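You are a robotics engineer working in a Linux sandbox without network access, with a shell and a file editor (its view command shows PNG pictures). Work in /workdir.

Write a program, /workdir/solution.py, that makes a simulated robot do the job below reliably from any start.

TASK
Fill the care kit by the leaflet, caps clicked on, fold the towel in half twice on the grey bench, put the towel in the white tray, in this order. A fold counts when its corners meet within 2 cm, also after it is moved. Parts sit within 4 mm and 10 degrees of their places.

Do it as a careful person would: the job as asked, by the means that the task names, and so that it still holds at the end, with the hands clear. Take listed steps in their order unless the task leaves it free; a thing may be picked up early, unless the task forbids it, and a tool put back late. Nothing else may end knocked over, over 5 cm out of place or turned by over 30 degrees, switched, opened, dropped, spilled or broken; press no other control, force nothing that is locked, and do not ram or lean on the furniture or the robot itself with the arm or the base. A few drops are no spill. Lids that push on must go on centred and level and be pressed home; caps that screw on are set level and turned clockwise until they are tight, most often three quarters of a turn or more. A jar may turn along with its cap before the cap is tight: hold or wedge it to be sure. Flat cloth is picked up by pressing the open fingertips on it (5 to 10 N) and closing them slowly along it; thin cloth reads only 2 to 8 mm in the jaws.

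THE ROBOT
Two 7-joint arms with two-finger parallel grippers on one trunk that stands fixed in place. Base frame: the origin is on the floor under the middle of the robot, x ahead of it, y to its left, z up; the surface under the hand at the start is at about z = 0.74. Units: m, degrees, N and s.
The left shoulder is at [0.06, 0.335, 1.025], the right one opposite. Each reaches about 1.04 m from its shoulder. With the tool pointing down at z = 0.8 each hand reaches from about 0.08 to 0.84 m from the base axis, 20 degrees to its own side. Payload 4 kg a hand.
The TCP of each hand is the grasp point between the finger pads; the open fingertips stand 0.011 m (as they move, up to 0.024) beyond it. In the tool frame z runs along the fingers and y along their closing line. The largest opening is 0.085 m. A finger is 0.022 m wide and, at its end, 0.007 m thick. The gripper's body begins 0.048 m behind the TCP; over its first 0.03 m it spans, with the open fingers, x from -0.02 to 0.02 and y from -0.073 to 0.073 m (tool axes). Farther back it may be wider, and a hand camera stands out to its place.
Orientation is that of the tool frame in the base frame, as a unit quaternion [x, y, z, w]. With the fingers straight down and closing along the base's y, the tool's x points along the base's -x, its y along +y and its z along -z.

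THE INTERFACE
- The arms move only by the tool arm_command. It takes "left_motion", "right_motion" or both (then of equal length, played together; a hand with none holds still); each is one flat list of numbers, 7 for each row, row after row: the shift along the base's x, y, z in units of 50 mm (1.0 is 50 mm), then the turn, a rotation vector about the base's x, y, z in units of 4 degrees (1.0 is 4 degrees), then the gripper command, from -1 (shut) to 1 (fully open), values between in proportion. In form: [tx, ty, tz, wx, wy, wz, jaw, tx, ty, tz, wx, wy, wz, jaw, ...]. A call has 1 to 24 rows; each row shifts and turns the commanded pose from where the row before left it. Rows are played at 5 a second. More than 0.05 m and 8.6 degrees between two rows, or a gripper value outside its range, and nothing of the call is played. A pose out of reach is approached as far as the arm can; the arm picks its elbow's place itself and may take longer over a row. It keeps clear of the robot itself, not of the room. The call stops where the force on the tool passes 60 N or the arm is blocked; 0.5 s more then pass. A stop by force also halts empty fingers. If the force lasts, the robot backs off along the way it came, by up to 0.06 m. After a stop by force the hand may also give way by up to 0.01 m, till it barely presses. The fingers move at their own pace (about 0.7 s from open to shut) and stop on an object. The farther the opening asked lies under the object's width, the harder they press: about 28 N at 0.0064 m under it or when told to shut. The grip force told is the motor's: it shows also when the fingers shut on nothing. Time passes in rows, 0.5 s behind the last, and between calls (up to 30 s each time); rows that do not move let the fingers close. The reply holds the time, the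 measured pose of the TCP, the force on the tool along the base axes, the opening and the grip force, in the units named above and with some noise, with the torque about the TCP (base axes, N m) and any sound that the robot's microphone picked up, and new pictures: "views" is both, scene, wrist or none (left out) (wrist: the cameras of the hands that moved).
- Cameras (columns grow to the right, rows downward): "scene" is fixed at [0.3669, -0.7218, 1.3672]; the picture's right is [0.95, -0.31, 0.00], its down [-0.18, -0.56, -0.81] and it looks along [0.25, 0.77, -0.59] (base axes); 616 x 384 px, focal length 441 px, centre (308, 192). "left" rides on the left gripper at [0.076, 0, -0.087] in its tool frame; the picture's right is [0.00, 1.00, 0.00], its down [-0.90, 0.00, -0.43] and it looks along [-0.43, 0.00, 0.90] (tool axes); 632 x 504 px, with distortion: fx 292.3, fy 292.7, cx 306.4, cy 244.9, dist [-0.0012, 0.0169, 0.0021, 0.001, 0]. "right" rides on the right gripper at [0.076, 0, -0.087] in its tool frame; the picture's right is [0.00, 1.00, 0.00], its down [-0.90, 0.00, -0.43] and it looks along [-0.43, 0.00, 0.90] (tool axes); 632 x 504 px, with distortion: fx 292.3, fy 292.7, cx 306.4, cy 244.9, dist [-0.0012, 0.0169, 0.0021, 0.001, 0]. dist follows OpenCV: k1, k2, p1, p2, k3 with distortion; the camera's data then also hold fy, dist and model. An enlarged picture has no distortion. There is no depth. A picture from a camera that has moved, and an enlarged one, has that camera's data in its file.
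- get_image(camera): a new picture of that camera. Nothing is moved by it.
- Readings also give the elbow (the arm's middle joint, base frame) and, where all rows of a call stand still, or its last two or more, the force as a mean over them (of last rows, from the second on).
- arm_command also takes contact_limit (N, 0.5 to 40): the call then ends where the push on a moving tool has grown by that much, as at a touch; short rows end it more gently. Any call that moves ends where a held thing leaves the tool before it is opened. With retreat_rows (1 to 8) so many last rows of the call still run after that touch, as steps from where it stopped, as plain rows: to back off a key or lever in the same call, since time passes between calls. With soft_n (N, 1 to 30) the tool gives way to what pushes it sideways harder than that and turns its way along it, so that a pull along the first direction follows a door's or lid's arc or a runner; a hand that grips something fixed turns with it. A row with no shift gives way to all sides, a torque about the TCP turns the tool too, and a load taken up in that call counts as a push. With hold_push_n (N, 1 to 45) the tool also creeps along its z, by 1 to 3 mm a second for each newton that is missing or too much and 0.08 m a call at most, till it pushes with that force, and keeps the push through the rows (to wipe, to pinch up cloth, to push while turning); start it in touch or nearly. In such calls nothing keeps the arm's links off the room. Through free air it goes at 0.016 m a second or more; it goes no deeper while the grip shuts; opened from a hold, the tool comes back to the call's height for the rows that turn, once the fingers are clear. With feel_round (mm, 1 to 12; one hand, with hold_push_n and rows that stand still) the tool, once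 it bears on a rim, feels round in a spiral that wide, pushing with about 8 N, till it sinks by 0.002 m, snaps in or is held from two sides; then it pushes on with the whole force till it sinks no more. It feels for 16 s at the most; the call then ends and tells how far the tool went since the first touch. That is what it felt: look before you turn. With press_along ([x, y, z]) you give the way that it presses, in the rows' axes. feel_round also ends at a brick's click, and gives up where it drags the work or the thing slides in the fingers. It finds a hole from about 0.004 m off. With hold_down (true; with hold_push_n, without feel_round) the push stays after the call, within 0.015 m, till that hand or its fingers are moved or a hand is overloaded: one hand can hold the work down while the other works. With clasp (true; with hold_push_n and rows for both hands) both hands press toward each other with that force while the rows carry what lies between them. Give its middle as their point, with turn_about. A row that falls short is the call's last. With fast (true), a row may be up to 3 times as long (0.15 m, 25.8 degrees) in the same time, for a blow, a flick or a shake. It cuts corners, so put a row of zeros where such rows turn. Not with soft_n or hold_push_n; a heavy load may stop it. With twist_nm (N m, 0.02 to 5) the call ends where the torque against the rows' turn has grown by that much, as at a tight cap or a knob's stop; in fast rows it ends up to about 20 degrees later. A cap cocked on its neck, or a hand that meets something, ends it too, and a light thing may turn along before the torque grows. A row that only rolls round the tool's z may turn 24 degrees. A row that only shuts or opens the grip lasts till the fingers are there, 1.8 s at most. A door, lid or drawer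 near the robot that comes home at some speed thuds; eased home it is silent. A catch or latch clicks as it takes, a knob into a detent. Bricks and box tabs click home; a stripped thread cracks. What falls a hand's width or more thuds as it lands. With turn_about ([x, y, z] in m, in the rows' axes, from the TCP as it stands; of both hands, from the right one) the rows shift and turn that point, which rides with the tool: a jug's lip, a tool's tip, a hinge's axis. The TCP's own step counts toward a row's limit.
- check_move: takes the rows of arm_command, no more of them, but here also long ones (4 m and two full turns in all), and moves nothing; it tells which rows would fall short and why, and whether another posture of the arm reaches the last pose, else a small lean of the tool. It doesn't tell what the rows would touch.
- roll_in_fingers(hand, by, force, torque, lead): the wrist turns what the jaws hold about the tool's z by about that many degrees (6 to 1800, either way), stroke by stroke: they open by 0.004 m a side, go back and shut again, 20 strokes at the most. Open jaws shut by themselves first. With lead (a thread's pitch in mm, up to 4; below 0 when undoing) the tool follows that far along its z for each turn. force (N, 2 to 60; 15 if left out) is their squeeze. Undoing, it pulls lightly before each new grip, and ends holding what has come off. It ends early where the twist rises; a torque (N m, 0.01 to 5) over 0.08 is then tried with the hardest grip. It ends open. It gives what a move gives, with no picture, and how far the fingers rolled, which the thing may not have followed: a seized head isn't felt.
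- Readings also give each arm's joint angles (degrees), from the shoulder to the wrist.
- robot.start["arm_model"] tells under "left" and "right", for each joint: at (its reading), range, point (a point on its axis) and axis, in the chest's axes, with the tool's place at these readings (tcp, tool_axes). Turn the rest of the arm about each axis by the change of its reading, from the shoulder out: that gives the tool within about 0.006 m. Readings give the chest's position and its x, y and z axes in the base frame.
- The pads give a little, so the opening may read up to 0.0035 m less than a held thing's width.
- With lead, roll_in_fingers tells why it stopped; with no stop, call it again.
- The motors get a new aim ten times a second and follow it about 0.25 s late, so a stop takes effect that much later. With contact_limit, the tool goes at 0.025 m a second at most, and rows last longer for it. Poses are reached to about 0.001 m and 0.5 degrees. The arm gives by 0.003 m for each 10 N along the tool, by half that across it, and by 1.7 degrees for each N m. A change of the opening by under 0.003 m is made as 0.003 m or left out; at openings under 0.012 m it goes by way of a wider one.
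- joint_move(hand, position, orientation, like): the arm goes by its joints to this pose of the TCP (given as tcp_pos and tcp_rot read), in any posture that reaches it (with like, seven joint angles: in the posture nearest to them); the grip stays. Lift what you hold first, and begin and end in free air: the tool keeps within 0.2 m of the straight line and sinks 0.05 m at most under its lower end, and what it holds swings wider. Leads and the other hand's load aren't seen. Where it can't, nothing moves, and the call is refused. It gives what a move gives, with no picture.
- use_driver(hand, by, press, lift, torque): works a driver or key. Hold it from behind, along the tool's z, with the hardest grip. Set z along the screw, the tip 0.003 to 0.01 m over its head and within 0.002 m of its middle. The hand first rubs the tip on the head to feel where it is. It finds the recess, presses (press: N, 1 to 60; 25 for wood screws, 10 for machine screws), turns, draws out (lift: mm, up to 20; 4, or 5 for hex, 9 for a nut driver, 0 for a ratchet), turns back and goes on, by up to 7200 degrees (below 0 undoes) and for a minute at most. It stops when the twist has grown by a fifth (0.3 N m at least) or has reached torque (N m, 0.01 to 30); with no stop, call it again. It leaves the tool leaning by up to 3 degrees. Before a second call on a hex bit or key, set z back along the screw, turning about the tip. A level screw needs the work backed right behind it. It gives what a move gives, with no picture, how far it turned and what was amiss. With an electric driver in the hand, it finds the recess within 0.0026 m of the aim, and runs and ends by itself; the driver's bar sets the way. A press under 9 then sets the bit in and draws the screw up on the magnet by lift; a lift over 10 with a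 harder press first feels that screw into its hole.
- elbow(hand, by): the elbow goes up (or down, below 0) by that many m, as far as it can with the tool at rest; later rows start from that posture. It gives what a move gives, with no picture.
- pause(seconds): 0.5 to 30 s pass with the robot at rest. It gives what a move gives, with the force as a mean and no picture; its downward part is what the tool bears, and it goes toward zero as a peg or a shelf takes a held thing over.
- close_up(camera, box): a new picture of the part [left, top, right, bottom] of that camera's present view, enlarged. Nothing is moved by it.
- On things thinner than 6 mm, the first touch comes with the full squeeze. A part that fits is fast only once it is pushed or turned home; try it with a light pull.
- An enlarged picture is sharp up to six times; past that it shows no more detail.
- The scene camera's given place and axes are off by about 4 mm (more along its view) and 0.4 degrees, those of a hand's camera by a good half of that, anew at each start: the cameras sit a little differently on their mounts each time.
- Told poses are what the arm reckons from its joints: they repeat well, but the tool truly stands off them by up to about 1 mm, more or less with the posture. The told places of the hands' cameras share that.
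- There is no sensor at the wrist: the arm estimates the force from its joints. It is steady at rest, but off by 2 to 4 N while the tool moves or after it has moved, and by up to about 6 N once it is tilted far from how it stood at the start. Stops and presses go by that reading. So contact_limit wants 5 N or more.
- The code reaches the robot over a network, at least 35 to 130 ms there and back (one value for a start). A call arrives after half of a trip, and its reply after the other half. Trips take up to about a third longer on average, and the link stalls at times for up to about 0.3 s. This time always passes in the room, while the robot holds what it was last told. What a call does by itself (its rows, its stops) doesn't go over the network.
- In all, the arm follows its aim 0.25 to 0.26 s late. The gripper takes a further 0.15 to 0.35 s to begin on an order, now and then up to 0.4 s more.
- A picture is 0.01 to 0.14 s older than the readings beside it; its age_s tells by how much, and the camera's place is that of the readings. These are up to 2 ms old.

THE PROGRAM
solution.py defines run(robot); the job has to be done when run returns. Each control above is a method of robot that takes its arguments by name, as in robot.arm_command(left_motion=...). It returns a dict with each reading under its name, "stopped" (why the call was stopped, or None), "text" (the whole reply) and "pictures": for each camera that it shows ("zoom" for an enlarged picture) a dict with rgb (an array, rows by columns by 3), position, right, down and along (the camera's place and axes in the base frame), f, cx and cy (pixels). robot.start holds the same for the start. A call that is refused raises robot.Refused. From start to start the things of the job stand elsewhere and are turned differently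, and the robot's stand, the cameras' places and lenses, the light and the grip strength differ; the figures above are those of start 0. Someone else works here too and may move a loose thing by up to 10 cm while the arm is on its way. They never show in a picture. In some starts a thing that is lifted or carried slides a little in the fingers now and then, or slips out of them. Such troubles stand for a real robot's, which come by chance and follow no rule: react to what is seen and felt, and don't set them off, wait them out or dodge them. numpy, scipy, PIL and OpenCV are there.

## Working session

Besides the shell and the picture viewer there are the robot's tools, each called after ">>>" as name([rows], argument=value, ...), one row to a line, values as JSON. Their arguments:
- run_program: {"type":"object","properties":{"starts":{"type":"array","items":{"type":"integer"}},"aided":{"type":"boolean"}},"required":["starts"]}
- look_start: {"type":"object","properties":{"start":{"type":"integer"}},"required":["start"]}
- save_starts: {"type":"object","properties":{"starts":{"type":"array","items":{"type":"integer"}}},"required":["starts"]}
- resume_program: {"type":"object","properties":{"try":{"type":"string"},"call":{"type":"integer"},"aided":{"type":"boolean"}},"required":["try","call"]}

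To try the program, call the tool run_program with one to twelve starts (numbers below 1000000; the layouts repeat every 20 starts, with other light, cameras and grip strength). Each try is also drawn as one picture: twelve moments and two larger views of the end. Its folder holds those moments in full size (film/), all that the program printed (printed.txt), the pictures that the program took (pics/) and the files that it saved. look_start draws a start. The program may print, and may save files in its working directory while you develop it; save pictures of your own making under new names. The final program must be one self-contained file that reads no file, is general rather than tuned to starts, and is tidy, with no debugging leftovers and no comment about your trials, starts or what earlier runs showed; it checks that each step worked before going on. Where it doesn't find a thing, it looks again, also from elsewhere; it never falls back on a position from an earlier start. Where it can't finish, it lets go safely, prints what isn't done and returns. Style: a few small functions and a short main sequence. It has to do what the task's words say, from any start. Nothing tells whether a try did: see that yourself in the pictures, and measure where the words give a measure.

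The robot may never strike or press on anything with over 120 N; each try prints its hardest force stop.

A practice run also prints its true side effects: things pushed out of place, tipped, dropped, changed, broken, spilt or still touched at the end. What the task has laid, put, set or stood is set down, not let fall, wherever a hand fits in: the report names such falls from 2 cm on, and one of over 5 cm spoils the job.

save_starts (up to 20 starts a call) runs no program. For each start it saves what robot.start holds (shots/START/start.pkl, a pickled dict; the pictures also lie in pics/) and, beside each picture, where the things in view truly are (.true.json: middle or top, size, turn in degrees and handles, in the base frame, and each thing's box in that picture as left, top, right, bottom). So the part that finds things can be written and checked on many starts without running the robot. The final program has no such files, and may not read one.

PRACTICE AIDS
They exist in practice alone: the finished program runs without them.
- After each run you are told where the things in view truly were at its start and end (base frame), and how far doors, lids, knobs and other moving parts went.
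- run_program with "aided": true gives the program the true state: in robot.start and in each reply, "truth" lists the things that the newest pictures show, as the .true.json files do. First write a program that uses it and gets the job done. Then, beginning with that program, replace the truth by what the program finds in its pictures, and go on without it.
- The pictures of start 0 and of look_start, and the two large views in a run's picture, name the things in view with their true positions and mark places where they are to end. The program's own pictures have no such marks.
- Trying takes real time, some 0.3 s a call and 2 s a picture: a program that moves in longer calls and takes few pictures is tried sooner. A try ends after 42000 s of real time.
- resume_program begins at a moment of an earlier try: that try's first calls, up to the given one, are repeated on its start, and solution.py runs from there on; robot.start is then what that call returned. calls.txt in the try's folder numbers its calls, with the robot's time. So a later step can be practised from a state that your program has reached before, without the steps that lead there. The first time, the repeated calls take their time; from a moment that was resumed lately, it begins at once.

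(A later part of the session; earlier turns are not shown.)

```bash
cd /workdir && ls && cp -r src old_src14 && wc -l src/*.py && cat src/a_base.py
```

```text
__pycache__
build.sh
cal011.pkl
dev.py
dr.py
exp_air.py
exp_face.py
exp_flap.py
exp_fold.py
exp_fold2.py
exp_grip.py
exp_kit1.py
exp_kit2.py
exp_lay.py
exp_pat.py
exp_reach.py
exp_reach2.py
exp_reach3.py
exp_reach4.py
exp_rel.py
exp_rel2.py
exp_towel1.py
exp_towel10.py
exp_towel11.py
exp_towel12.py
exp_towel13.py
exp_towel2.py
exp_towel3.py
exp_towel4.py
exp_towel5.py
exp_towel6.py
exp_towel7.py
exp_towel8.py
exp_towel9.py
f2.py
f3.py
fake.py
j2.py
j3.py
jl.py
js.py
k10.py
k9.py
kd.py
kin.py
lib0.py
m1.py
m2.py
m3.py
m4.py
mont.py
old_a_base1.py
old_b_kit1.py
old_c_towel1.py
old_c_towel2.py
old_c_towel3.py
old_c_towel4.py
old_c_towel5.py
old_c_towel6.py
old_c_towel7.py
old_src10
old_src11
old_src12
old_src13
old_src8
old_src9
pe.py
pics
pv.py
pv2.py
queue.txt
runs
shots
smoke_towel.py
sol.py
solution.py
src
start0
t1.py
t10.py
t11.py
t11b.py
t12.py
t13.py
t14.py
t15.py
t16.py
t17.py
t18.py
t19.py
t2.py
t20.py
t21.py
t22.py
t3.py
t4.py
t5.py
t6.py
t7.py
t8.py
t9.py
tl.py
tl2.py
trays.json
truth.py
v1.py
v2.py
v3.py
v5.py
viz
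vz.py
z1.py
z2.py
  383 src/a_base.py
  493 src/b_kit.py
  281 src/c_towel.py
  519 src/d_fold.py
   31 src/e_main.py
 1707 total
"""Fill the care kit, fold the towel twice and lay it in the tray."""
import itertools

import cv2
import numpy as np
from scipy import ndimage
from scipy.optimize import least_squares
from scipy.spatial.transform import Rotation

HANDS = ("left", "right")
SIDE = {"left": 1.0, "right": -1.0}
SHOULDER = {"left": np.array([0.06, 0.335, 1.025]), "right": np.array([0.06, -0.335, 1.025])}
WRIST_TO_TCP = 0.31
ARM_FOLDED, ARM_REACH = 0.262, 0.715
UPPER_ARM, FOREARM = 0.42, 0.315
OPEN = 0.085
BENCH_Z = 0.74
CAMERA_IN_TOOL = np.array([0.076, 0.0, -0.087])
CAMERA_PITCH = 25.5
UP = np.array([0.0, 0.0, 1.0])
FINGERS_DOWN = Rotation.from_quat([0.0, 1.0, 0.0, 0.0])
FELL_SHORT = "the arm fell short"
STEPS = ("fill the kit", "fold the towel twice", "put the towel in the tray")


class Failed(Exception):
    """A step of the job cannot be finished."""


# ---------------------------------------------------------------- geometry

def unit(v):
    return np.asarray(v, float) / max(np.linalg.norm(v), 1e-9)


def heading(degrees):
    return np.array([np.cos(np.radians(degrees)), np.sin(np.radians(degrees))])


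def bearing(v):
    return float(np.degrees(np.arctan2(v[1], v[0])))


def wrap(degrees):
    return (degrees + 180.0) % 360.0 - 180.0


def across(v):
    return np.array([-v[1], v[0]])


def from_frame(frame, xy):
    """Base-frame places of points that are given in a frame (x, y, yaw)."""
    xy = np.asarray(xy, float)
    return frame[:2] + xy[..., :1] * heading(frame[2]) + xy[..., 1:2] * heading(frame[2] + 90)


def to_frame(frame, xy):
    return (np.asarray(xy)[..., :2] - frame[:2]) @ np.array([heading(frame[2]), heading(frame[2] + 90)]).T


def at_height(xy, z):
    xy = np.asarray(xy, float)[..., :2]
    return np.concatenate([xy, np.broadcast_to(z, xy.shape[:-1])[..., None]], axis=-1)


# ---------------------------------------------------------------- motion
# A pose is [x, y, z, yaw, lean x, lean y, opening]. The yaw is not wrapped, so that it also
# says which way round the wrist turns; at 180 the camera is on the far side of the hand.
# The lean is the horizontal direction, in degrees, that the fingers point to.

def pose(position, yaw, lean=(0.0, 0.0), opening=OPEN):
    return np.array([*position, yaw, *lean, opening], float)


def changed(p, shift=(0.0, 0.0, 0.0), z=None, opening=None):
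    p = p.copy()
    p[:3] += shift
    p[2] = p[2] if z is None else z
    p[6] = p[6] if opening is None else opening
    return p


def rotation(p):
    lean = Rotation.from_rotvec([p[5], -p[4], 0.0], degrees=True)
    return lean * Rotation.from_euler("z", p[3], degrees=True) * FINGERS_DOWN


def finger_length(opening):
    """How far the fingertips stand beyond the TCP; the linkage pushes them out as it shuts."""
    return np.sqrt(0.0575 ** 2 - (opening / 2 - 0.0055) ** 2) - 0.033


def easy_yaw(hand, xy):
    """The yaw at which the last joint is in the middle of its range."""
    return 180.0 + bearing(np.asarray(xy)[:2] - SHOULDER[hand][:2])


def stretch(hand, p, shifts=0.0):
    """Distance from the shoulder to the wrist, also with the pose shifted."""
    return np.linalg.norm(p[:3] + shifts - WRIST_TO_TCP * rotation(p).apply(UP) - SHOULDER[hand], axis=-1)


def at_ease(hand, p):
    """Whether the arm reaches a pose without standing its upper arm on end."""
    return ARM_FOLDED + 0.01 < stretch(hand, p) < ARM_REACH and stretch(hand, p, -UPPER_ARM * UP) > FOREARM + 0.03


def within_reach(hand, p, outward=None):
    """The pose, with the fingers leant away from the shoulder or toward it as far as the arm needs."""
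    p = p.copy()
    outward = unit(p[:2] - SHOULDER[hand][:2]) if outward is None else outward
    for _ in range(45):
        p[4:6] += outward * (int(stretch(hand, p) > ARM_REACH) - int(stretch(hand, p) < ARM_FOLDED))
    return p


def rows(start, path):
    """The rows of arm_command that lead from a pose through the poses of a path."""
    numbers = []
    for last, p in zip([start, *path], path):
        turn = (rotation(p) * rotation(last).inv()).as_rotvec(degrees=True)
        numbers += [*(p[:3] - last[:3]) / 0.05, *turn / 4, np.clip(2 * p[6] / OPEN - 1, -1, 1)]
    return [float(v) for v in numbers]


class Arms:
    """Keeps the commanded pose of both hands and turns poses into rows."""

    def __init__(self, robot):
        self.robot = robot
        self.reply = robot.start
        self.pose = {}
        self.mount = {hand: np.zeros(6) for hand in HANDS}
        for hand in HANDS:
            yaw = easy_yaw(hand, self.position(hand)) - SIDE[hand] * self.reply[hand + "_joint angles"][6]
            self.pose[hand] = pose(self.position(hand), yaw, opening=min(self.width(hand), OPEN))
            self.sync(hand)

    def position(self, hand):
        return np.array(self.reply[hand + "_tcp_pos"])

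    def force(self, hand):
        return np.array(self.reply[hand + "_force"])

    def width(self, hand):
        return self.reply[hand + "_gripper_width"]

    def sync(self, hand):
        """Take the measured pose as the commanded one."""
        old = self.pose[hand]
        turn = Rotation.from_quat(self.reply[hand + "_tcp_rot"])
        along = turn.apply(UP)
        lean = unit(along[:2]) * np.degrees(np.arccos(min(-along[2], 1.0)))
        rest = rotation(pose(UP, 0.0, lean)).inv() * turn
        yaw = -bearing(rest.apply([1.0, 0.0, 0.0]))
        self.pose[hand] = pose(self.position(hand), old[3] + wrap(yaw - old[3]), lean, old[6])

    def send(self, paths, options):
        """One call with a pose a row for each hand in paths. Returns why it did not get to their end, if so."""
        self.reply = self.robot.arm_command(**{h + "_motion": rows(self.pose[h], path) for h, path in paths.items()}, **options)
        self.pose.update({h: path[-1].copy() for h, path in paths.items()})
        why = self.reply["stopped"] or (FELL_SHORT if any(map(self.astray, paths)) else None)
        for hand in paths if why else ():
            self.sync(hand)
        return why

    def play(self, paths, **options):
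        """Play paths of any length; an arm that falls short gets a second try."""
        for first in range(0, len(next(iter(paths.values()))), 24):
            part = {h: path[first:first + 24] for h, path in paths.items()}
            why = self.send(part, options)
            if why == FELL_SHORT:
                print("   short", {h: ((self.pose[h] - path[-1])[:6] * [1000, 1000, 1000, 1, 1, 1]).round().tolist() for h, path in part.items()})
                again = self.lines([{h: path[-1] for h, path in part.items()}], 0.03, 2)
                why = self.send({h: path[:24] for h, path in again.items()}, options)
            if why:
                return why
        return None

    def astray(self, hand):
        """Whether the hand is off its commanded pose without pressing on something."""
        turn = Rotation.from_quat(self.reply[hand + "_tcp_rot"]) * rotation(self.pose[hand]).inv()
        off = np.linalg.norm(self.position(hand) - self.pose[hand][:3]) > 0.008 or turn.magnitude() > np.radians(6)
        return off and np.linalg.norm(self.force(hand)) < 9

    def lines(self, goals, step, rest):
        """Paths that go straight through the goals, each a dict of poses by hand, then stand for rest rows."""
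        paths = {hand: [self.pose[hand]] for hand in goals[0]}
        for goal in goals:
            spans = [np.abs(goal[hand] - path[-1]) for hand, path in paths.items()]
            count = max(max(np.linalg.norm(s[:3]) / step, (s[3] + np.linalg.norm(s[4:6])) / 8.4) for s in spans)
            for hand, path in paths.items():
                path += list(np.linspace(path[-1], goal[hand], max(int(np.ceil(count - 1e-6)), 1) + 1)[1:])
        return {hand: path[1:] + path[-1:] * rest for hand, path in paths.items()}

    def move(self, *goals, step=0.04, rest=0, **options):
        return self.play(self.lines(goals, step, rest), **options)

    def go(self, hand, *poses, **options):
        return self.move(*[{hand: p} for p in poses], **options)

    def reaches(self, *goals):
        """Whether the hands could go straight through the goals, eight at the most."""
        motions = {}
        for hand in goals[0]:
            nodes = [self.pose[hand]] + [goal[hand] for goal in goals]
            motions[hand + "_motion"] = rows(nodes[0], [p for a, b in zip(nodes, nodes[1:]) for p in np.linspace(a, b, 4)[1:]])
        try:
            self.checked = self.robot.check_move(**motions)["text"]
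            return "short" not in self.checked
        except self.robot.Refused:
            return False

    def twisted(self, hand):
        """Whether the arm has wound itself round its shoulder or has turned its wrist over."""
        joints, p = self.reply[hand + "_joint angles"], self.pose[hand]
        toward = -SIDE[hand] * bearing(p[:3] - WRIST_TO_TCP * rotation(p).apply(UP) - SHOULDER[hand])
        return joints[1] < 0 or abs(joints[0] - toward) > 75 or joints[5] < 0

    def untwist(self, hand, p=None):
        """If the arm is twisted, go by its joints to a pose, or to the present one, in the usual posture."""
        if not self.twisted(hand):
            return
        p = self.pose[hand] if p is None else p
        wrist = p[:3] - WRIST_TO_TCP * rotation(p).apply(UP)
        like = [-SIDE[hand] * bearing(wrist - SHOULDER[hand]) - 15, 25, -25, 100, 10, 60, SIDE[hand] * (easy_yaw(hand, wrist) - p[3])]
        print("untwist", hand, self.reply[hand + "_joint angles"])
        try:
            self.reply = self.robot.joint_move(hand=hand, position=p[:3].tolist(), orientation=rotation(p).as_quat().tolist(),
                                               like=[float(np.clip(j, -170, 170)) for j in like])
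        except self.robot.Refused as why:
            print("   now refused", why)
            return
        print("   now", self.reply[hand + "_joint angles"], self.reply["t"])
        self.pose[hand] = changed(p, opening=self.pose[hand][6])
        self.sync(hand)

    def seen(self, hand):
        """The hand's picture from the end of the last move."""
        picture = self.reply.get("pictures", {}).get(hand) or self.robot.get_image(camera=hand)["pictures"][hand]
        return remounted(picture, self.mount[hand])

    def close_up(self, hand, picture, point, half):
        """An enlarged picture of what lies within half of a point in the hand's present picture."""
        size = np.clip(half * picture["f"] / np.linalg.norm(point - picture["position"]), 40, 200) * np.array([1.25, 1.0])
        middle = np.clip(project(picture, point), size, picture["rgb"].shape[1::-1] - size)
        reply = self.robot.close_up(camera=hand, box=[int(v) for v in (*middle - size, *middle + size)])
        return remounted(reply["pictures"]["zoom"], self.mount[hand])


# ---------------------------------------------------------------- pictures

def project(picture, points):
    """Pixels of points in the base frame."""
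    d = np.asarray(points, float) - picture["position"]
    depth = np.maximum(d @ picture["along"], 1e-3)
    x, y = d @ picture["right"] / depth, d @ picture["down"] / depth
    if "dist" in picture:
        k1, k2, p1, p2, k3 = picture["dist"]
        r2 = np.minimum(x * x + y * y, 4.0)
        gain = 1 + r2 * (k1 + r2 * (k2 + r2 * k3))
        x, y = (x * gain + 2 * p1 * x * y + p2 * (r2 + 2 * x * x),
                y * gain + p1 * (r2 + 2 * y * y) + 2 * p2 * x * y)
    return np.stack([picture["cx"] + picture["f"] * x, picture["cy"] + picture.get("fy", picture["f"]) * y], axis=-1)


def triangulate(pictures, pixels, guess):
    """The point that is seen at a pixel of each picture, and by how much the lines of sight miss it."""
    def misses(point):
        return np.concatenate([(project(p, point) - pixel) / p["f"] * np.linalg.norm(guess - p["position"]) for p, pixel in zip(pictures, pixels)])

    fit = least_squares(misses, guess, method="lm")
    return fit.x, np.abs(fit.fun).max()


def sample(image, pixels, outside=0.0):
    """Values of an image at pixels (rows by columns by 2) that count from the picture's corner."""
    pixels = (pixels - 0.5).astype(np.float32)
    return cv2.remap(image, pixels[..., 0], pixels[..., 1], cv2.INTER_LINEAR,
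                     borderMode=cv2.BORDER_CONSTANT, borderValue=[outside] * 4)


class Plan:
    """A square grid on a level plane; the first index runs along x, the second along y."""

    def __init__(self, centre, half, cell, z):
        self.cell, self.z = cell, z
        self.size = 2 * int(round(half / cell)) + 1
        self.origin = np.asarray(centre, float)[:2] - cell * (self.size // 2)
        self.points = at_height(self.place(np.moveaxis(np.indices((self.size, self.size)), 0, -1)), z)

    def place(self, index):
        return self.origin + self.cell * np.asarray(index)

    def index(self, xy):
        return (np.asarray(xy)[..., :2] - self.origin) / self.cell

    def draw(self, picture, image, outside=0.0):
        return sample(image, project(picture, self.points), outside)


def remounted(picture, mount):
    """The picture with its camera shifted and turned in its own axes."""
    axes = np.array([picture["right"], picture["down"], picture["along"]])
    right, down, along = Rotation.from_rotvec(mount[3:]).as_matrix().T @ axes
    return dict(picture, position=picture["position"] + mount[:3] @ axes, right=right, down=down, along=along)


def in_view(picture, pixels):
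    """Which pixels lie in the picture and clear of the fingers."""
    rows, columns = picture["rgb"].shape[:2]
    fingers = (pixels[..., 1] > picture["cy"] + 25) & ("dist" in picture)
    return (pixels > 2).all(axis=-1) & (pixels < [columns - 2, rows - 2]).all(axis=-1) & ~fingers


def steps_seen(picture, frame, model, reach):
    """Where the steps from dark to light of a model (rows of x, y, z and the way to the light side) are seen:
    model points, pixels and normals in m a pixel. Also how many of the model's points were in view."""
    model = np.array(model)
    points = at_height(from_frame(frame, model), model[:, 2])
    outward = at_height(from_frame(frame * [0, 0, 1], model[:, 3:]), 0.0)
    offsets = np.linspace(-reach, reach, 41)
    lines = project(picture, points[:, None] + offsets[:, None] * outward[:, None])
    rise = np.gradient(sample(cv2.GaussianBlur(picture["rgb"].mean(axis=2), (0, 0), 0.7), lines), offsets, axis=1)
    peak = rise.argmax(axis=1)
    weight = np.maximum(rise - 0.5 * rise.max(axis=1, keepdims=True), 0) * (np.abs(offsets - offsets[peak, None]) < 0.0015)
    found = points + outward * (weight @ offsets / (weight.sum(axis=1) + 1e-9))[:, None]
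    pixels = project(picture, found)
    tangent = project(picture, found + 0.001 * np.cross(outward, UP)) - pixels
    scale = np.linalg.norm(found - picture["position"], axis=1) / picture["f"] / (np.linalg.norm(tangent, axis=1) + 1e-9)
    visible = in_view(picture, lines).all(axis=1)
    seen = visible & (peak > 1) & (peak < 39) & (rise.max(axis=1) > 12 * np.percentile(picture["rgb"][::8, ::8], 80))
    return model[seen, :3], pixels[seen], (tangent[:, ::-1] * [-1, 1] * scale[:, None])[seen], visible.sum()


def fit_edges(model_of, pictures, frame, mount, reach):
    """The frame of a thing with straight edges, the camera's mounting error (refined only from
    several pictures), and the share of the edges in view that agree with them."""
    steps = np.diag([0.001, 0.001, 0.4, 0.001, 0.001, 0.001, 0.003, 0.003, 0.003])[:9 if len(pictures) > 1 else 3]
    state = np.r_[frame, mount]
    for width in (reach, max(reach / 2, 0.003), 0.003, 0.002):
        edges = [steps_seen(remounted(p, state[3:]), state[:3], model_of(state[:3], p["position"]), width) for p in pictures]

        def gaps(trial):
            return 1000 * np.concatenate([
                ((project(remounted(picture, trial[3:]), at_height(from_frame(trial, model), model[:, 2])) - pixels) * normals).sum(axis=1)
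                for picture, (model, pixels, normals, _) in zip(pictures, edges)])

        def misfit(change):
            trial, soft = state + change @ steps, 200 * width
            return np.r_[soft * np.arctan(gaps(trial) / soft), 0.2 * change[:3], 500 * trial[3:6], 400 * trial[6:]]

        state = state + least_squares(misfit, np.zeros(len(steps)), max_nfev=15).x @ steps
    return state[:3], state[3:], np.sum(np.abs(gaps(state)) < 1.5) / (sum(edge[3] for edge in edges) + 15)


def bench_colour(picture):
    """The colour of the commonest plain, nearly grey surface in a picture."""
    rgb = cv2.GaussianBlur(picture["rgb"].astype(np.float32), (0, 0), 2)[::4, ::4].reshape(-1, 3) + 4
    tint = np.log(rgb[:, [0, 2]] / rgb[:, [1]])
    grey = (np.abs(tint).max(axis=1) < 0.28) & (rgb[:, 1] > 0.5 * np.percentile(rgb[:, 1], 90))
    if grey.sum() < 50:
        return np.full(3, 160.0)
    votes, *edges = np.histogram2d(*tint[grey].T, bins=56, range=[[-0.28, 0.28]] * 2)
    peak = np.unravel_index(ndimage.gaussian_filter(votes, 1.0).argmax(), votes.shape)
    mode = np.array([edge[k] + 0.005 for edge, k in zip(edges, peak)])
    return np.median(rgb[grey & (np.abs(tint - mode).max(axis=1) < 0.04)], axis=0)


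def balanced(picture, white=None, blur=0.8):
    """The picture's colours relative to the bench's."""
    rgb = cv2.GaussianBlur(picture["rgb"].astype(np.float32), (0, 0), blur) + 4
    return (rgb / (bench_colour(picture) if white is None else white)).astype(np.float32)


def view_pose(hand, target, distance, yaw, lean=0.0, off_axis=0.0, opening=OPEN):
    """A pose whose camera has the target off_axis degrees above the middle of its picture.
    The fingers lean toward the camera's side by lean degrees."""
    p = pose(UP, yaw, -lean * heading(yaw), opening)
    angle = np.radians(CAMERA_PITCH - off_axis)
    p[:3] = target - rotation(p).apply(CAMERA_IN_TOOL + distance * np.array([-np.sin(angle), 0.0, np.cos(angle)]))
    return p
```

```bash
cd /workdir && cat src/c_towel.py
```

```text
# ---------------------------------------------------------------- the towel

TOWEL_SIDE = 0.297
PLY = 0.0012
PRESS = 9.0
BITE = 0.044
OVERHANG = 0.027
TILT, FLAT = 45.0, 72.0
AHEAD, DEPTH = 0.028, 0.022
LIP = 0.003
CLEAR_OF_EDGE = ((0.05, 0.09, 40), (0.065, 0.03, FLAT), (0.055, -0.04, 90))
WEDGE = ((0.001, -0.04, 100), (0.001, -0.024, 100), (0.008, -0.014, 100), (0.008, -0.006, 100), (0.0, 0.0, 100), (0.0, 0.001, FLAT))
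PEEL = ((0.03, 0.005, 0.035, 45, 0), (0.12, 0.02, 0.055, 5, 20), (0.27, 0.035, 0.06, -30, 35), (0.45, 0.025, 0.085, -35, 20),
        (0.63, 0.01, 0.105, -25, 5))
STACK_ANGLE, STACK_OVERHANG, STACK_GRIP = -125.0, 0.04, (0.052, 0.036)
THICKNESS = {1: (0.0008, 0.00215), 2: (0.0021, 0.006), 4: (0.0036, 0.008)}
X, Y = np.eye(2)


class Spoilt(Exception):
    """The towel is not held or does not lie as it should."""


def bench_edges(corner, camera):
    """The bench's front and left edges, from the corner where they meet; from outside, its side would confuse."""
    x, y = to_frame(corner, camera)
    run = np.linspace(0.01, 0.4, 60)
    return [(0, -s, BENCH_Z, 1, 0) for s in run[:60 if x > 0 else 1]] + [(s, 0, BENCH_Z, 0, -1) for s in run[:60 if y < 0 else 1]]


def find_bench(picture):
    """The bench's front left corner as a frame, or None."""
    plan = Plan((0.4, 0.3), 0.45, 0.004, BENCH_Z)
    pale = np.clip((plan.draw(picture, balanced(picture)[..., 2].copy()) - 0.55) / 0.25, 0, 1)
    clear = ndimage.minimum_filter(in_view(picture, project(picture, plan.points)), 7)
    front, left = [clear * sign * ndimage.gaussian_filter(pale, 1.0, order=order) for sign, order in ((1, (1, 0)), (-1, (0, 1)))]
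    strength = np.minimum(ndimage.uniform_filter1d(front, 31, axis=1, origin=15), ndimage.uniform_filter1d(left, 31, axis=0, origin=-15))
    return np.r_[plan.place(np.unravel_index(strength.argmax(), strength.shape)), 0.0] if strength.max() > 0.1 else None


def warmth(picture, white=None):
    rgb = balanced(picture, white)
    return np.log(rgb[..., 0] / rgb[..., 2])


def towel_mask(picture, white=None):
    """The orange patches of a picture with their paler sheen, but without the wooden floor."""
    warm = warmth(picture, white)
    core = cv2.erode((warm > 0.85).astype(np.uint8), np.ones((3, 3))) > 0
    mask = core.copy()
    for level in (0.7, 0.55, 0.42, 0.3):
        labels, count = ndimage.label(warm > level)
        sizes = np.bincount(labels.ravel())
        share = np.bincount(labels[mask], minlength=count + 1) / np.maximum(sizes, 1)
        share[0] = 0.0
        mask |= share[labels] > (0.2 if level > 0.6 else 0.65)
    return mask.astype(np.float32)


def lowest_point(picture, white, place, reach):
    """The pixel of the towel's lowest point in a picture, within reach of a place."""
    scale = picture["f"] / np.linalg.norm(place - picture["position"])
    labels = ndimage.label(towel_mask(picture, white), np.ones((3, 3)))[0]
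    pixels = np.argwhere((labels > 0) & (np.bincount(labels.ravel())[labels] > 300))[:, ::-1] + 0.5
    pixels = pixels[np.linalg.norm(pixels - project(picture, place), axis=1) < reach * scale]
    if not len(pixels):
        raise Spoilt("no corner hangs from the left hand")
    return pixels[pixels[:, 1] > pixels[:, 1].max() - 0.001 * scale].mean(axis=0) + [0.0, 0.001 * scale]


def outline(plan, mask):
    """The outline of the largest patch, counter-clockwise, one point a millimetre, and its area."""
    contours, _ = cv2.findContours((mask > 0.5).astype(np.uint8), cv2.RETR_EXTERNAL, cv2.CHAIN_APPROX_NONE)
    if not contours:
        return None, 0.0
    points = plan.place(max(contours, key=cv2.contourArea)[:, 0, ::-1])
    area = 0.5 * np.sum(points[:, 0] * np.roll(points[:, 1], -1) - points[:, 1] * np.roll(points[:, 0], -1))
    points = ndimage.gaussian_filter1d(points[::1 if area > 0 else -1], 1.5, axis=0, mode="wrap")
    points = np.vstack([points, points[:1]])
    run = np.r_[0, np.cumsum(np.linalg.norm(np.diff(points, axis=0), axis=1))]
    even = np.arange(0, max(run[-1], 0.002), 0.001)
    return np.stack([np.interp(even, run, points[:, k]) for k in (0, 1)], axis=1), abs(area)


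def line_through(points):
    """A point and the direction of the best line, and the points' scatter about it."""
    middle = points.mean(axis=0)
    direction = np.linalg.svd(points - middle, full_matrices=False)[2][0]
    direction *= np.sign(direction @ (points[-1] - points[0])) or 1.0
    return middle, direction, np.std((points - middle) @ across(direction))


def crossing(p, u, q, v):
    return p + u * ((q - p) @ across(v)) / (u @ across(v))


class Tip:
    """A convex bend of the outline, with how much it looks like a corner of the towel."""

    def __init__(self, points, index):
        self.index = index
        before = line_through(stretch_of(points, index - 45, 40))
        after = line_through(stretch_of(points, index + 6, 40))
        self.angle = 180.0 - wrap(bearing(after[1]) - bearing(before[1]))
        self.inward = unit(across(before[1]) + across(after[1]))
        self.place = points[index]
        self.quality = 0.0
        if 50 < self.angle < 135:
            apex = crossing(*before[:2], *after[:2])
            gap = np.linalg.norm(apex - points[index])
            self.quality = np.exp(-0.5 * (((self.angle - 90) / 14) ** 2 + (max(gap - 0.003, 0) / 0.004) ** 2
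                                          + (max(before[2], after[2]) / 0.0015) ** 2))
            if gap < 0.006:
                self.place = apex


def tips(points):
    if points is None or len(points) < 100:
        return []
    ahead, behind = np.roll(points, -16, axis=0) - points, points - np.roll(points, 16, axis=0)
    turn = np.degrees(np.arctan2(behind[:, 0] * ahead[:, 1] - behind[:, 1] * ahead[:, 0], (ahead * behind).sum(axis=1)))
    peaks = (turn == ndimage.maximum_filter1d(turn, 31, mode="wrap")) & (turn > 28)
    return [Tip(points, int(i)) for i in np.flatnonzero(peaks)]


def tip_near(points, place, inward, reach):
    """The outermost tip of an outline near a place, or None."""
    found = [t for t in tips(points) if t.inward @ inward > 0.7 and np.linalg.norm(t.place - place) < reach]
    print("   corner", [((t.place * 1000).round().tolist(), round(t.angle), round(float(t.quality), 2)) for t in found])
    return min(found, key=lambda t: t.place @ inward, default=None)


def stretch_of(points, first, count):
    """So many points of the outline from the first on, backward if the count is negative."""
    return points.take(range(first, first + count, np.sign(count)), axis=0, mode="wrap")


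def bulge(points):
    """How far a stretch of the outline strays from its chord."""
    return np.abs((points - points[0]) @ across(unit(points[-1] - points[0]))).max()


def near_corners(points, found):
    """The near left and near right corners, if a whole edge runs between them and the right side edge is straight; else None."""
    for right in found:
        if 68 < right.angle < 100 and right.quality > 0.3 and abs(bearing(right.inward) - 45) < 30 \
                and bulge(stretch_of(points, right.index, 110)) < 0.008:
            for left in found:
                run, span = (right.index - left.index) % len(points), np.linalg.norm(left.place - right.place)
                if 0.272 < span < 0.31 and run < 325 and 60 < left.angle < 115 and bulge(stretch_of(points, left.index, run)) < 0.03:
                    return [Corner(h, t.place, wrap(bearing(t.inward) + SIDE[h] * 45)) for h, t in zip(HANDS, (left, right))]
    return None


def outermost(points, corner, reach):
    """The point of the outline that lies farthest out at a corner, within reach of it, and how much of the corner is missing there."""
    axes = np.array([corner.point(1, 0), corner.point(0, 1)]) - corner.place
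    near = [] if points is None else points[np.linalg.norm(points - corner.place, axis=1) < reach]
    if not len(near):
        raise Spoilt("a corner is not where it should be")
    place = near[(near @ axes.sum(axis=0)).argmin()]
    local = (points - place) @ axes.T
    edges = [local[(np.abs(local[:, k] - 0.055) < 0.025) & (local[:, 1 - k] < 0.02), 1 - k] for k in (0, 1)]
    return place, -0.707 * sum(np.median(edge) for edge in edges if len(edge))


def grips(points, found, combed):
    """Pairs of tips to lift the towel by, each with its worth; from the first to the second the towel is on the left.
    A whole edge is best. A corner and a point of one of its edges bring a whole edge out; once the towel is combed,
    its nearest tip is a corner. A heap is taken by its longest, sharpest lobes."""
    middle, area = points.mean(axis=0), cv2.contourArea(points.astype(np.float32))
    for a in found:
        for b in found:
            run, span = (b.index - a.index) % len(points), np.linalg.norm(b.place - a.place)
            if 0.25 < span < 0.325 and run < 350 and bulge(stretch_of(points, a.index, run)) < 0.025 and area > 0.05 \
                    and max(abs(a.angle - 90), abs(b.angle - 90)) < 28 and max(a.quality, b.quality) > 0.3:
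                yield 3 + a.quality + b.quality - abs(span - TOWEL_SIDE) / 0.04, a, b
            elif 0.08 < span and run < len(points) / 2:
                lobes = sum(min(np.linalg.norm(t.place - middle), 0.13) - max(t.angle, 45) / 1000 for t in (a, b))
                yield 10 * lobes - 5 * span - 0.6, a, b
        trailing = combed and a.angle < 115 and a.place[0] < points[:, 0].min() + 0.005
        for way in (1, -1) * int(trailing or a.quality > 0.35):
            arm = next((n for n in range(60, 260, 5) if bulge(stretch_of(points, a.index, way * n)) > 0.004 + 3e-5 * n), 260)
            if arm > 125 or trailing:
                b = Tip(points, (a.index + way * np.clip(arm - 20, 115, 210)) % len(points))
                b.inward, b.quality = 0.707 * across(way * unit(b.place - a.place)), 0.0
                yield (1 + 0.5 * max(a.quality, trailing) + arm / 400 + 0.15 * (b.place[1] > a.place[1]), *(a, b)[::way])


def ranked(points, found, combed):
    """The grips with their worth, the best first. The near edge, which was combed last, is the likeliest to be clean."""
    options = []
    for worth, a, b in grips(points, found, combed):
        for grip in (Grip(a, b, 1.0), Grip(b, a, -1.0)):
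            _, angle, _, inward = grip.line()
            options += [(worth + 0.3 * inward[0] * (worth > 1) - 0.02 * abs(angle - 90) / 90, grip)] * int(abs(angle - 90) < 115)
    return sorted(options, key=lambda option: -option[0])


def quad(points):
    """The outline's outermost points toward its four corners: near left, near right, far left, far right."""
    turn = cv2.minAreaRect((points * 1000).astype(np.float32))[2]
    ahead = heading((turn + 45) % 90 - 45)
    return np.array([points[np.argmax(points @ (x * ahead + y * across(ahead)))] for x in (-1, 1) for y in (1, -1)])


def touch_pose(xy, up, yaw, lean, opening):
    """The pose with the lowest edge of the fingertips up above the bench at xy."""
    p = pose(at_height(xy, BENCH_Z + up), yaw, lean, opening)
    return changed(p, 0.009 * np.sin(np.radians(np.linalg.norm(lean))) * UP - finger_length(opening) * rotation(p).apply(UP))


def level_pose(hand, xy, up, yaw, opening=0.0, lean=(0.0, 0.0)):
    """The touch pose, leant further as the arm's reach needs; open fingertips stay level."""
    away = unit(xy - SHOULDER[hand][:2])
    p = within_reach(hand, touch_pose(xy, up, yaw, lean, opening), heading(yaw) * np.sign(heading(yaw) @ away) if opening else away)
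    return touch_pose(xy, up, yaw, p[4:6], opening)


def pad_pose(corner, layers):
    """The left hand with its open fingertips one behind the other just inside a near left corner of so many layers."""
    p = touch_pose(corner.point(0.06, 0.047), layers * PLY, 270 + corner.angle, (0.0, 0.0), OPEN)
    return within_reach("left", p, heading(corner.angle))


def turning_pose(corner):
    """The left hand with its open fingertips on both sides of the folded towel's diagonal."""
    return level_pose("left", corner.point(0.064, 0.064), 4 * PLY, 225 + corner.angle, OPEN)


def fingertip(p, side=0.0):
    """The point between the fingertips or, with a side, the end of that pad."""
    return p[:3] + rotation(p).apply([0.0, side * p[6] / 2, finger_length(p[6])])


def opened(p, opening, side=0.0):
    """The pose with another opening in which that fingertip keeps its place."""
    new = changed(p, opening=opening)
    return changed(new, fingertip(p, side) - fingertip(new, side))


def face_pose(hand, xy, up, angle, opening=0.0, tilt=TILT, roll=0.0, back=0.0):
    """The hand at its own side of the towel, whose side edges run at angle, with the fingers leant inward
    by tilt and backward by back. The end of the lower pad is up above the bench at xy."""
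    p = pose(UP, 180 + angle + SIDE[hand] * roll, tilt * heading(angle - SIDE[hand] * 90) - back * heading(angle), opening)
    return changed(p, at_height(xy, BENCH_Z + up) - fingertip(p, -SIDE[hand]))


def eased(hand, poses_of):
    """The poses that poses_of gives for the least backward lean at which the arm is at ease in them all."""
    options = map(poses_of, sorted(range(-20, 40), key=abs))
    return next((poses for poses in options if all(at_ease(hand, p) for p in poses)), poses_of(0))


def easy_face_pose(hand, xy, up, angle, tilt=TILT, roll=0.0, back=0.0):
    return eased(hand, lambda more: [face_pose(hand, xy, up, angle, 0.0, tilt, roll, back + more)])[0]


class Corner:
    """A near corner of the towel on a hand's side."""

    def __init__(self, hand, place, angle):
        self.hand, self.place, self.angle = hand, place, angle

    def point(self, ahead, inward):
        return self.place + ahead * heading(self.angle) + inward * heading(self.angle - SIDE[self.hand] * 90)


class Grip:
    """A tip for each hand. The towel lies to the right of the line from the right hand to the left one, if the way is 1."""
    inset = {"left": 0.026, "right": 0.026}

    def __init__(self, left, right, way):
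        self.ends, self.way = {"left": left, "right": right}, way

    def line(self):
        """Centre, angle and span of two pinches just inside the tips, and the direction into the towel."""
        left, right = [t.place + self.inset[h] * t.inward for h, t in self.ends.items()]
        return (left + right) / 2, 90 + wrap(bearing(left - right) - 90), np.linalg.norm(left - right), -self.way * across(unit(left - right))
```

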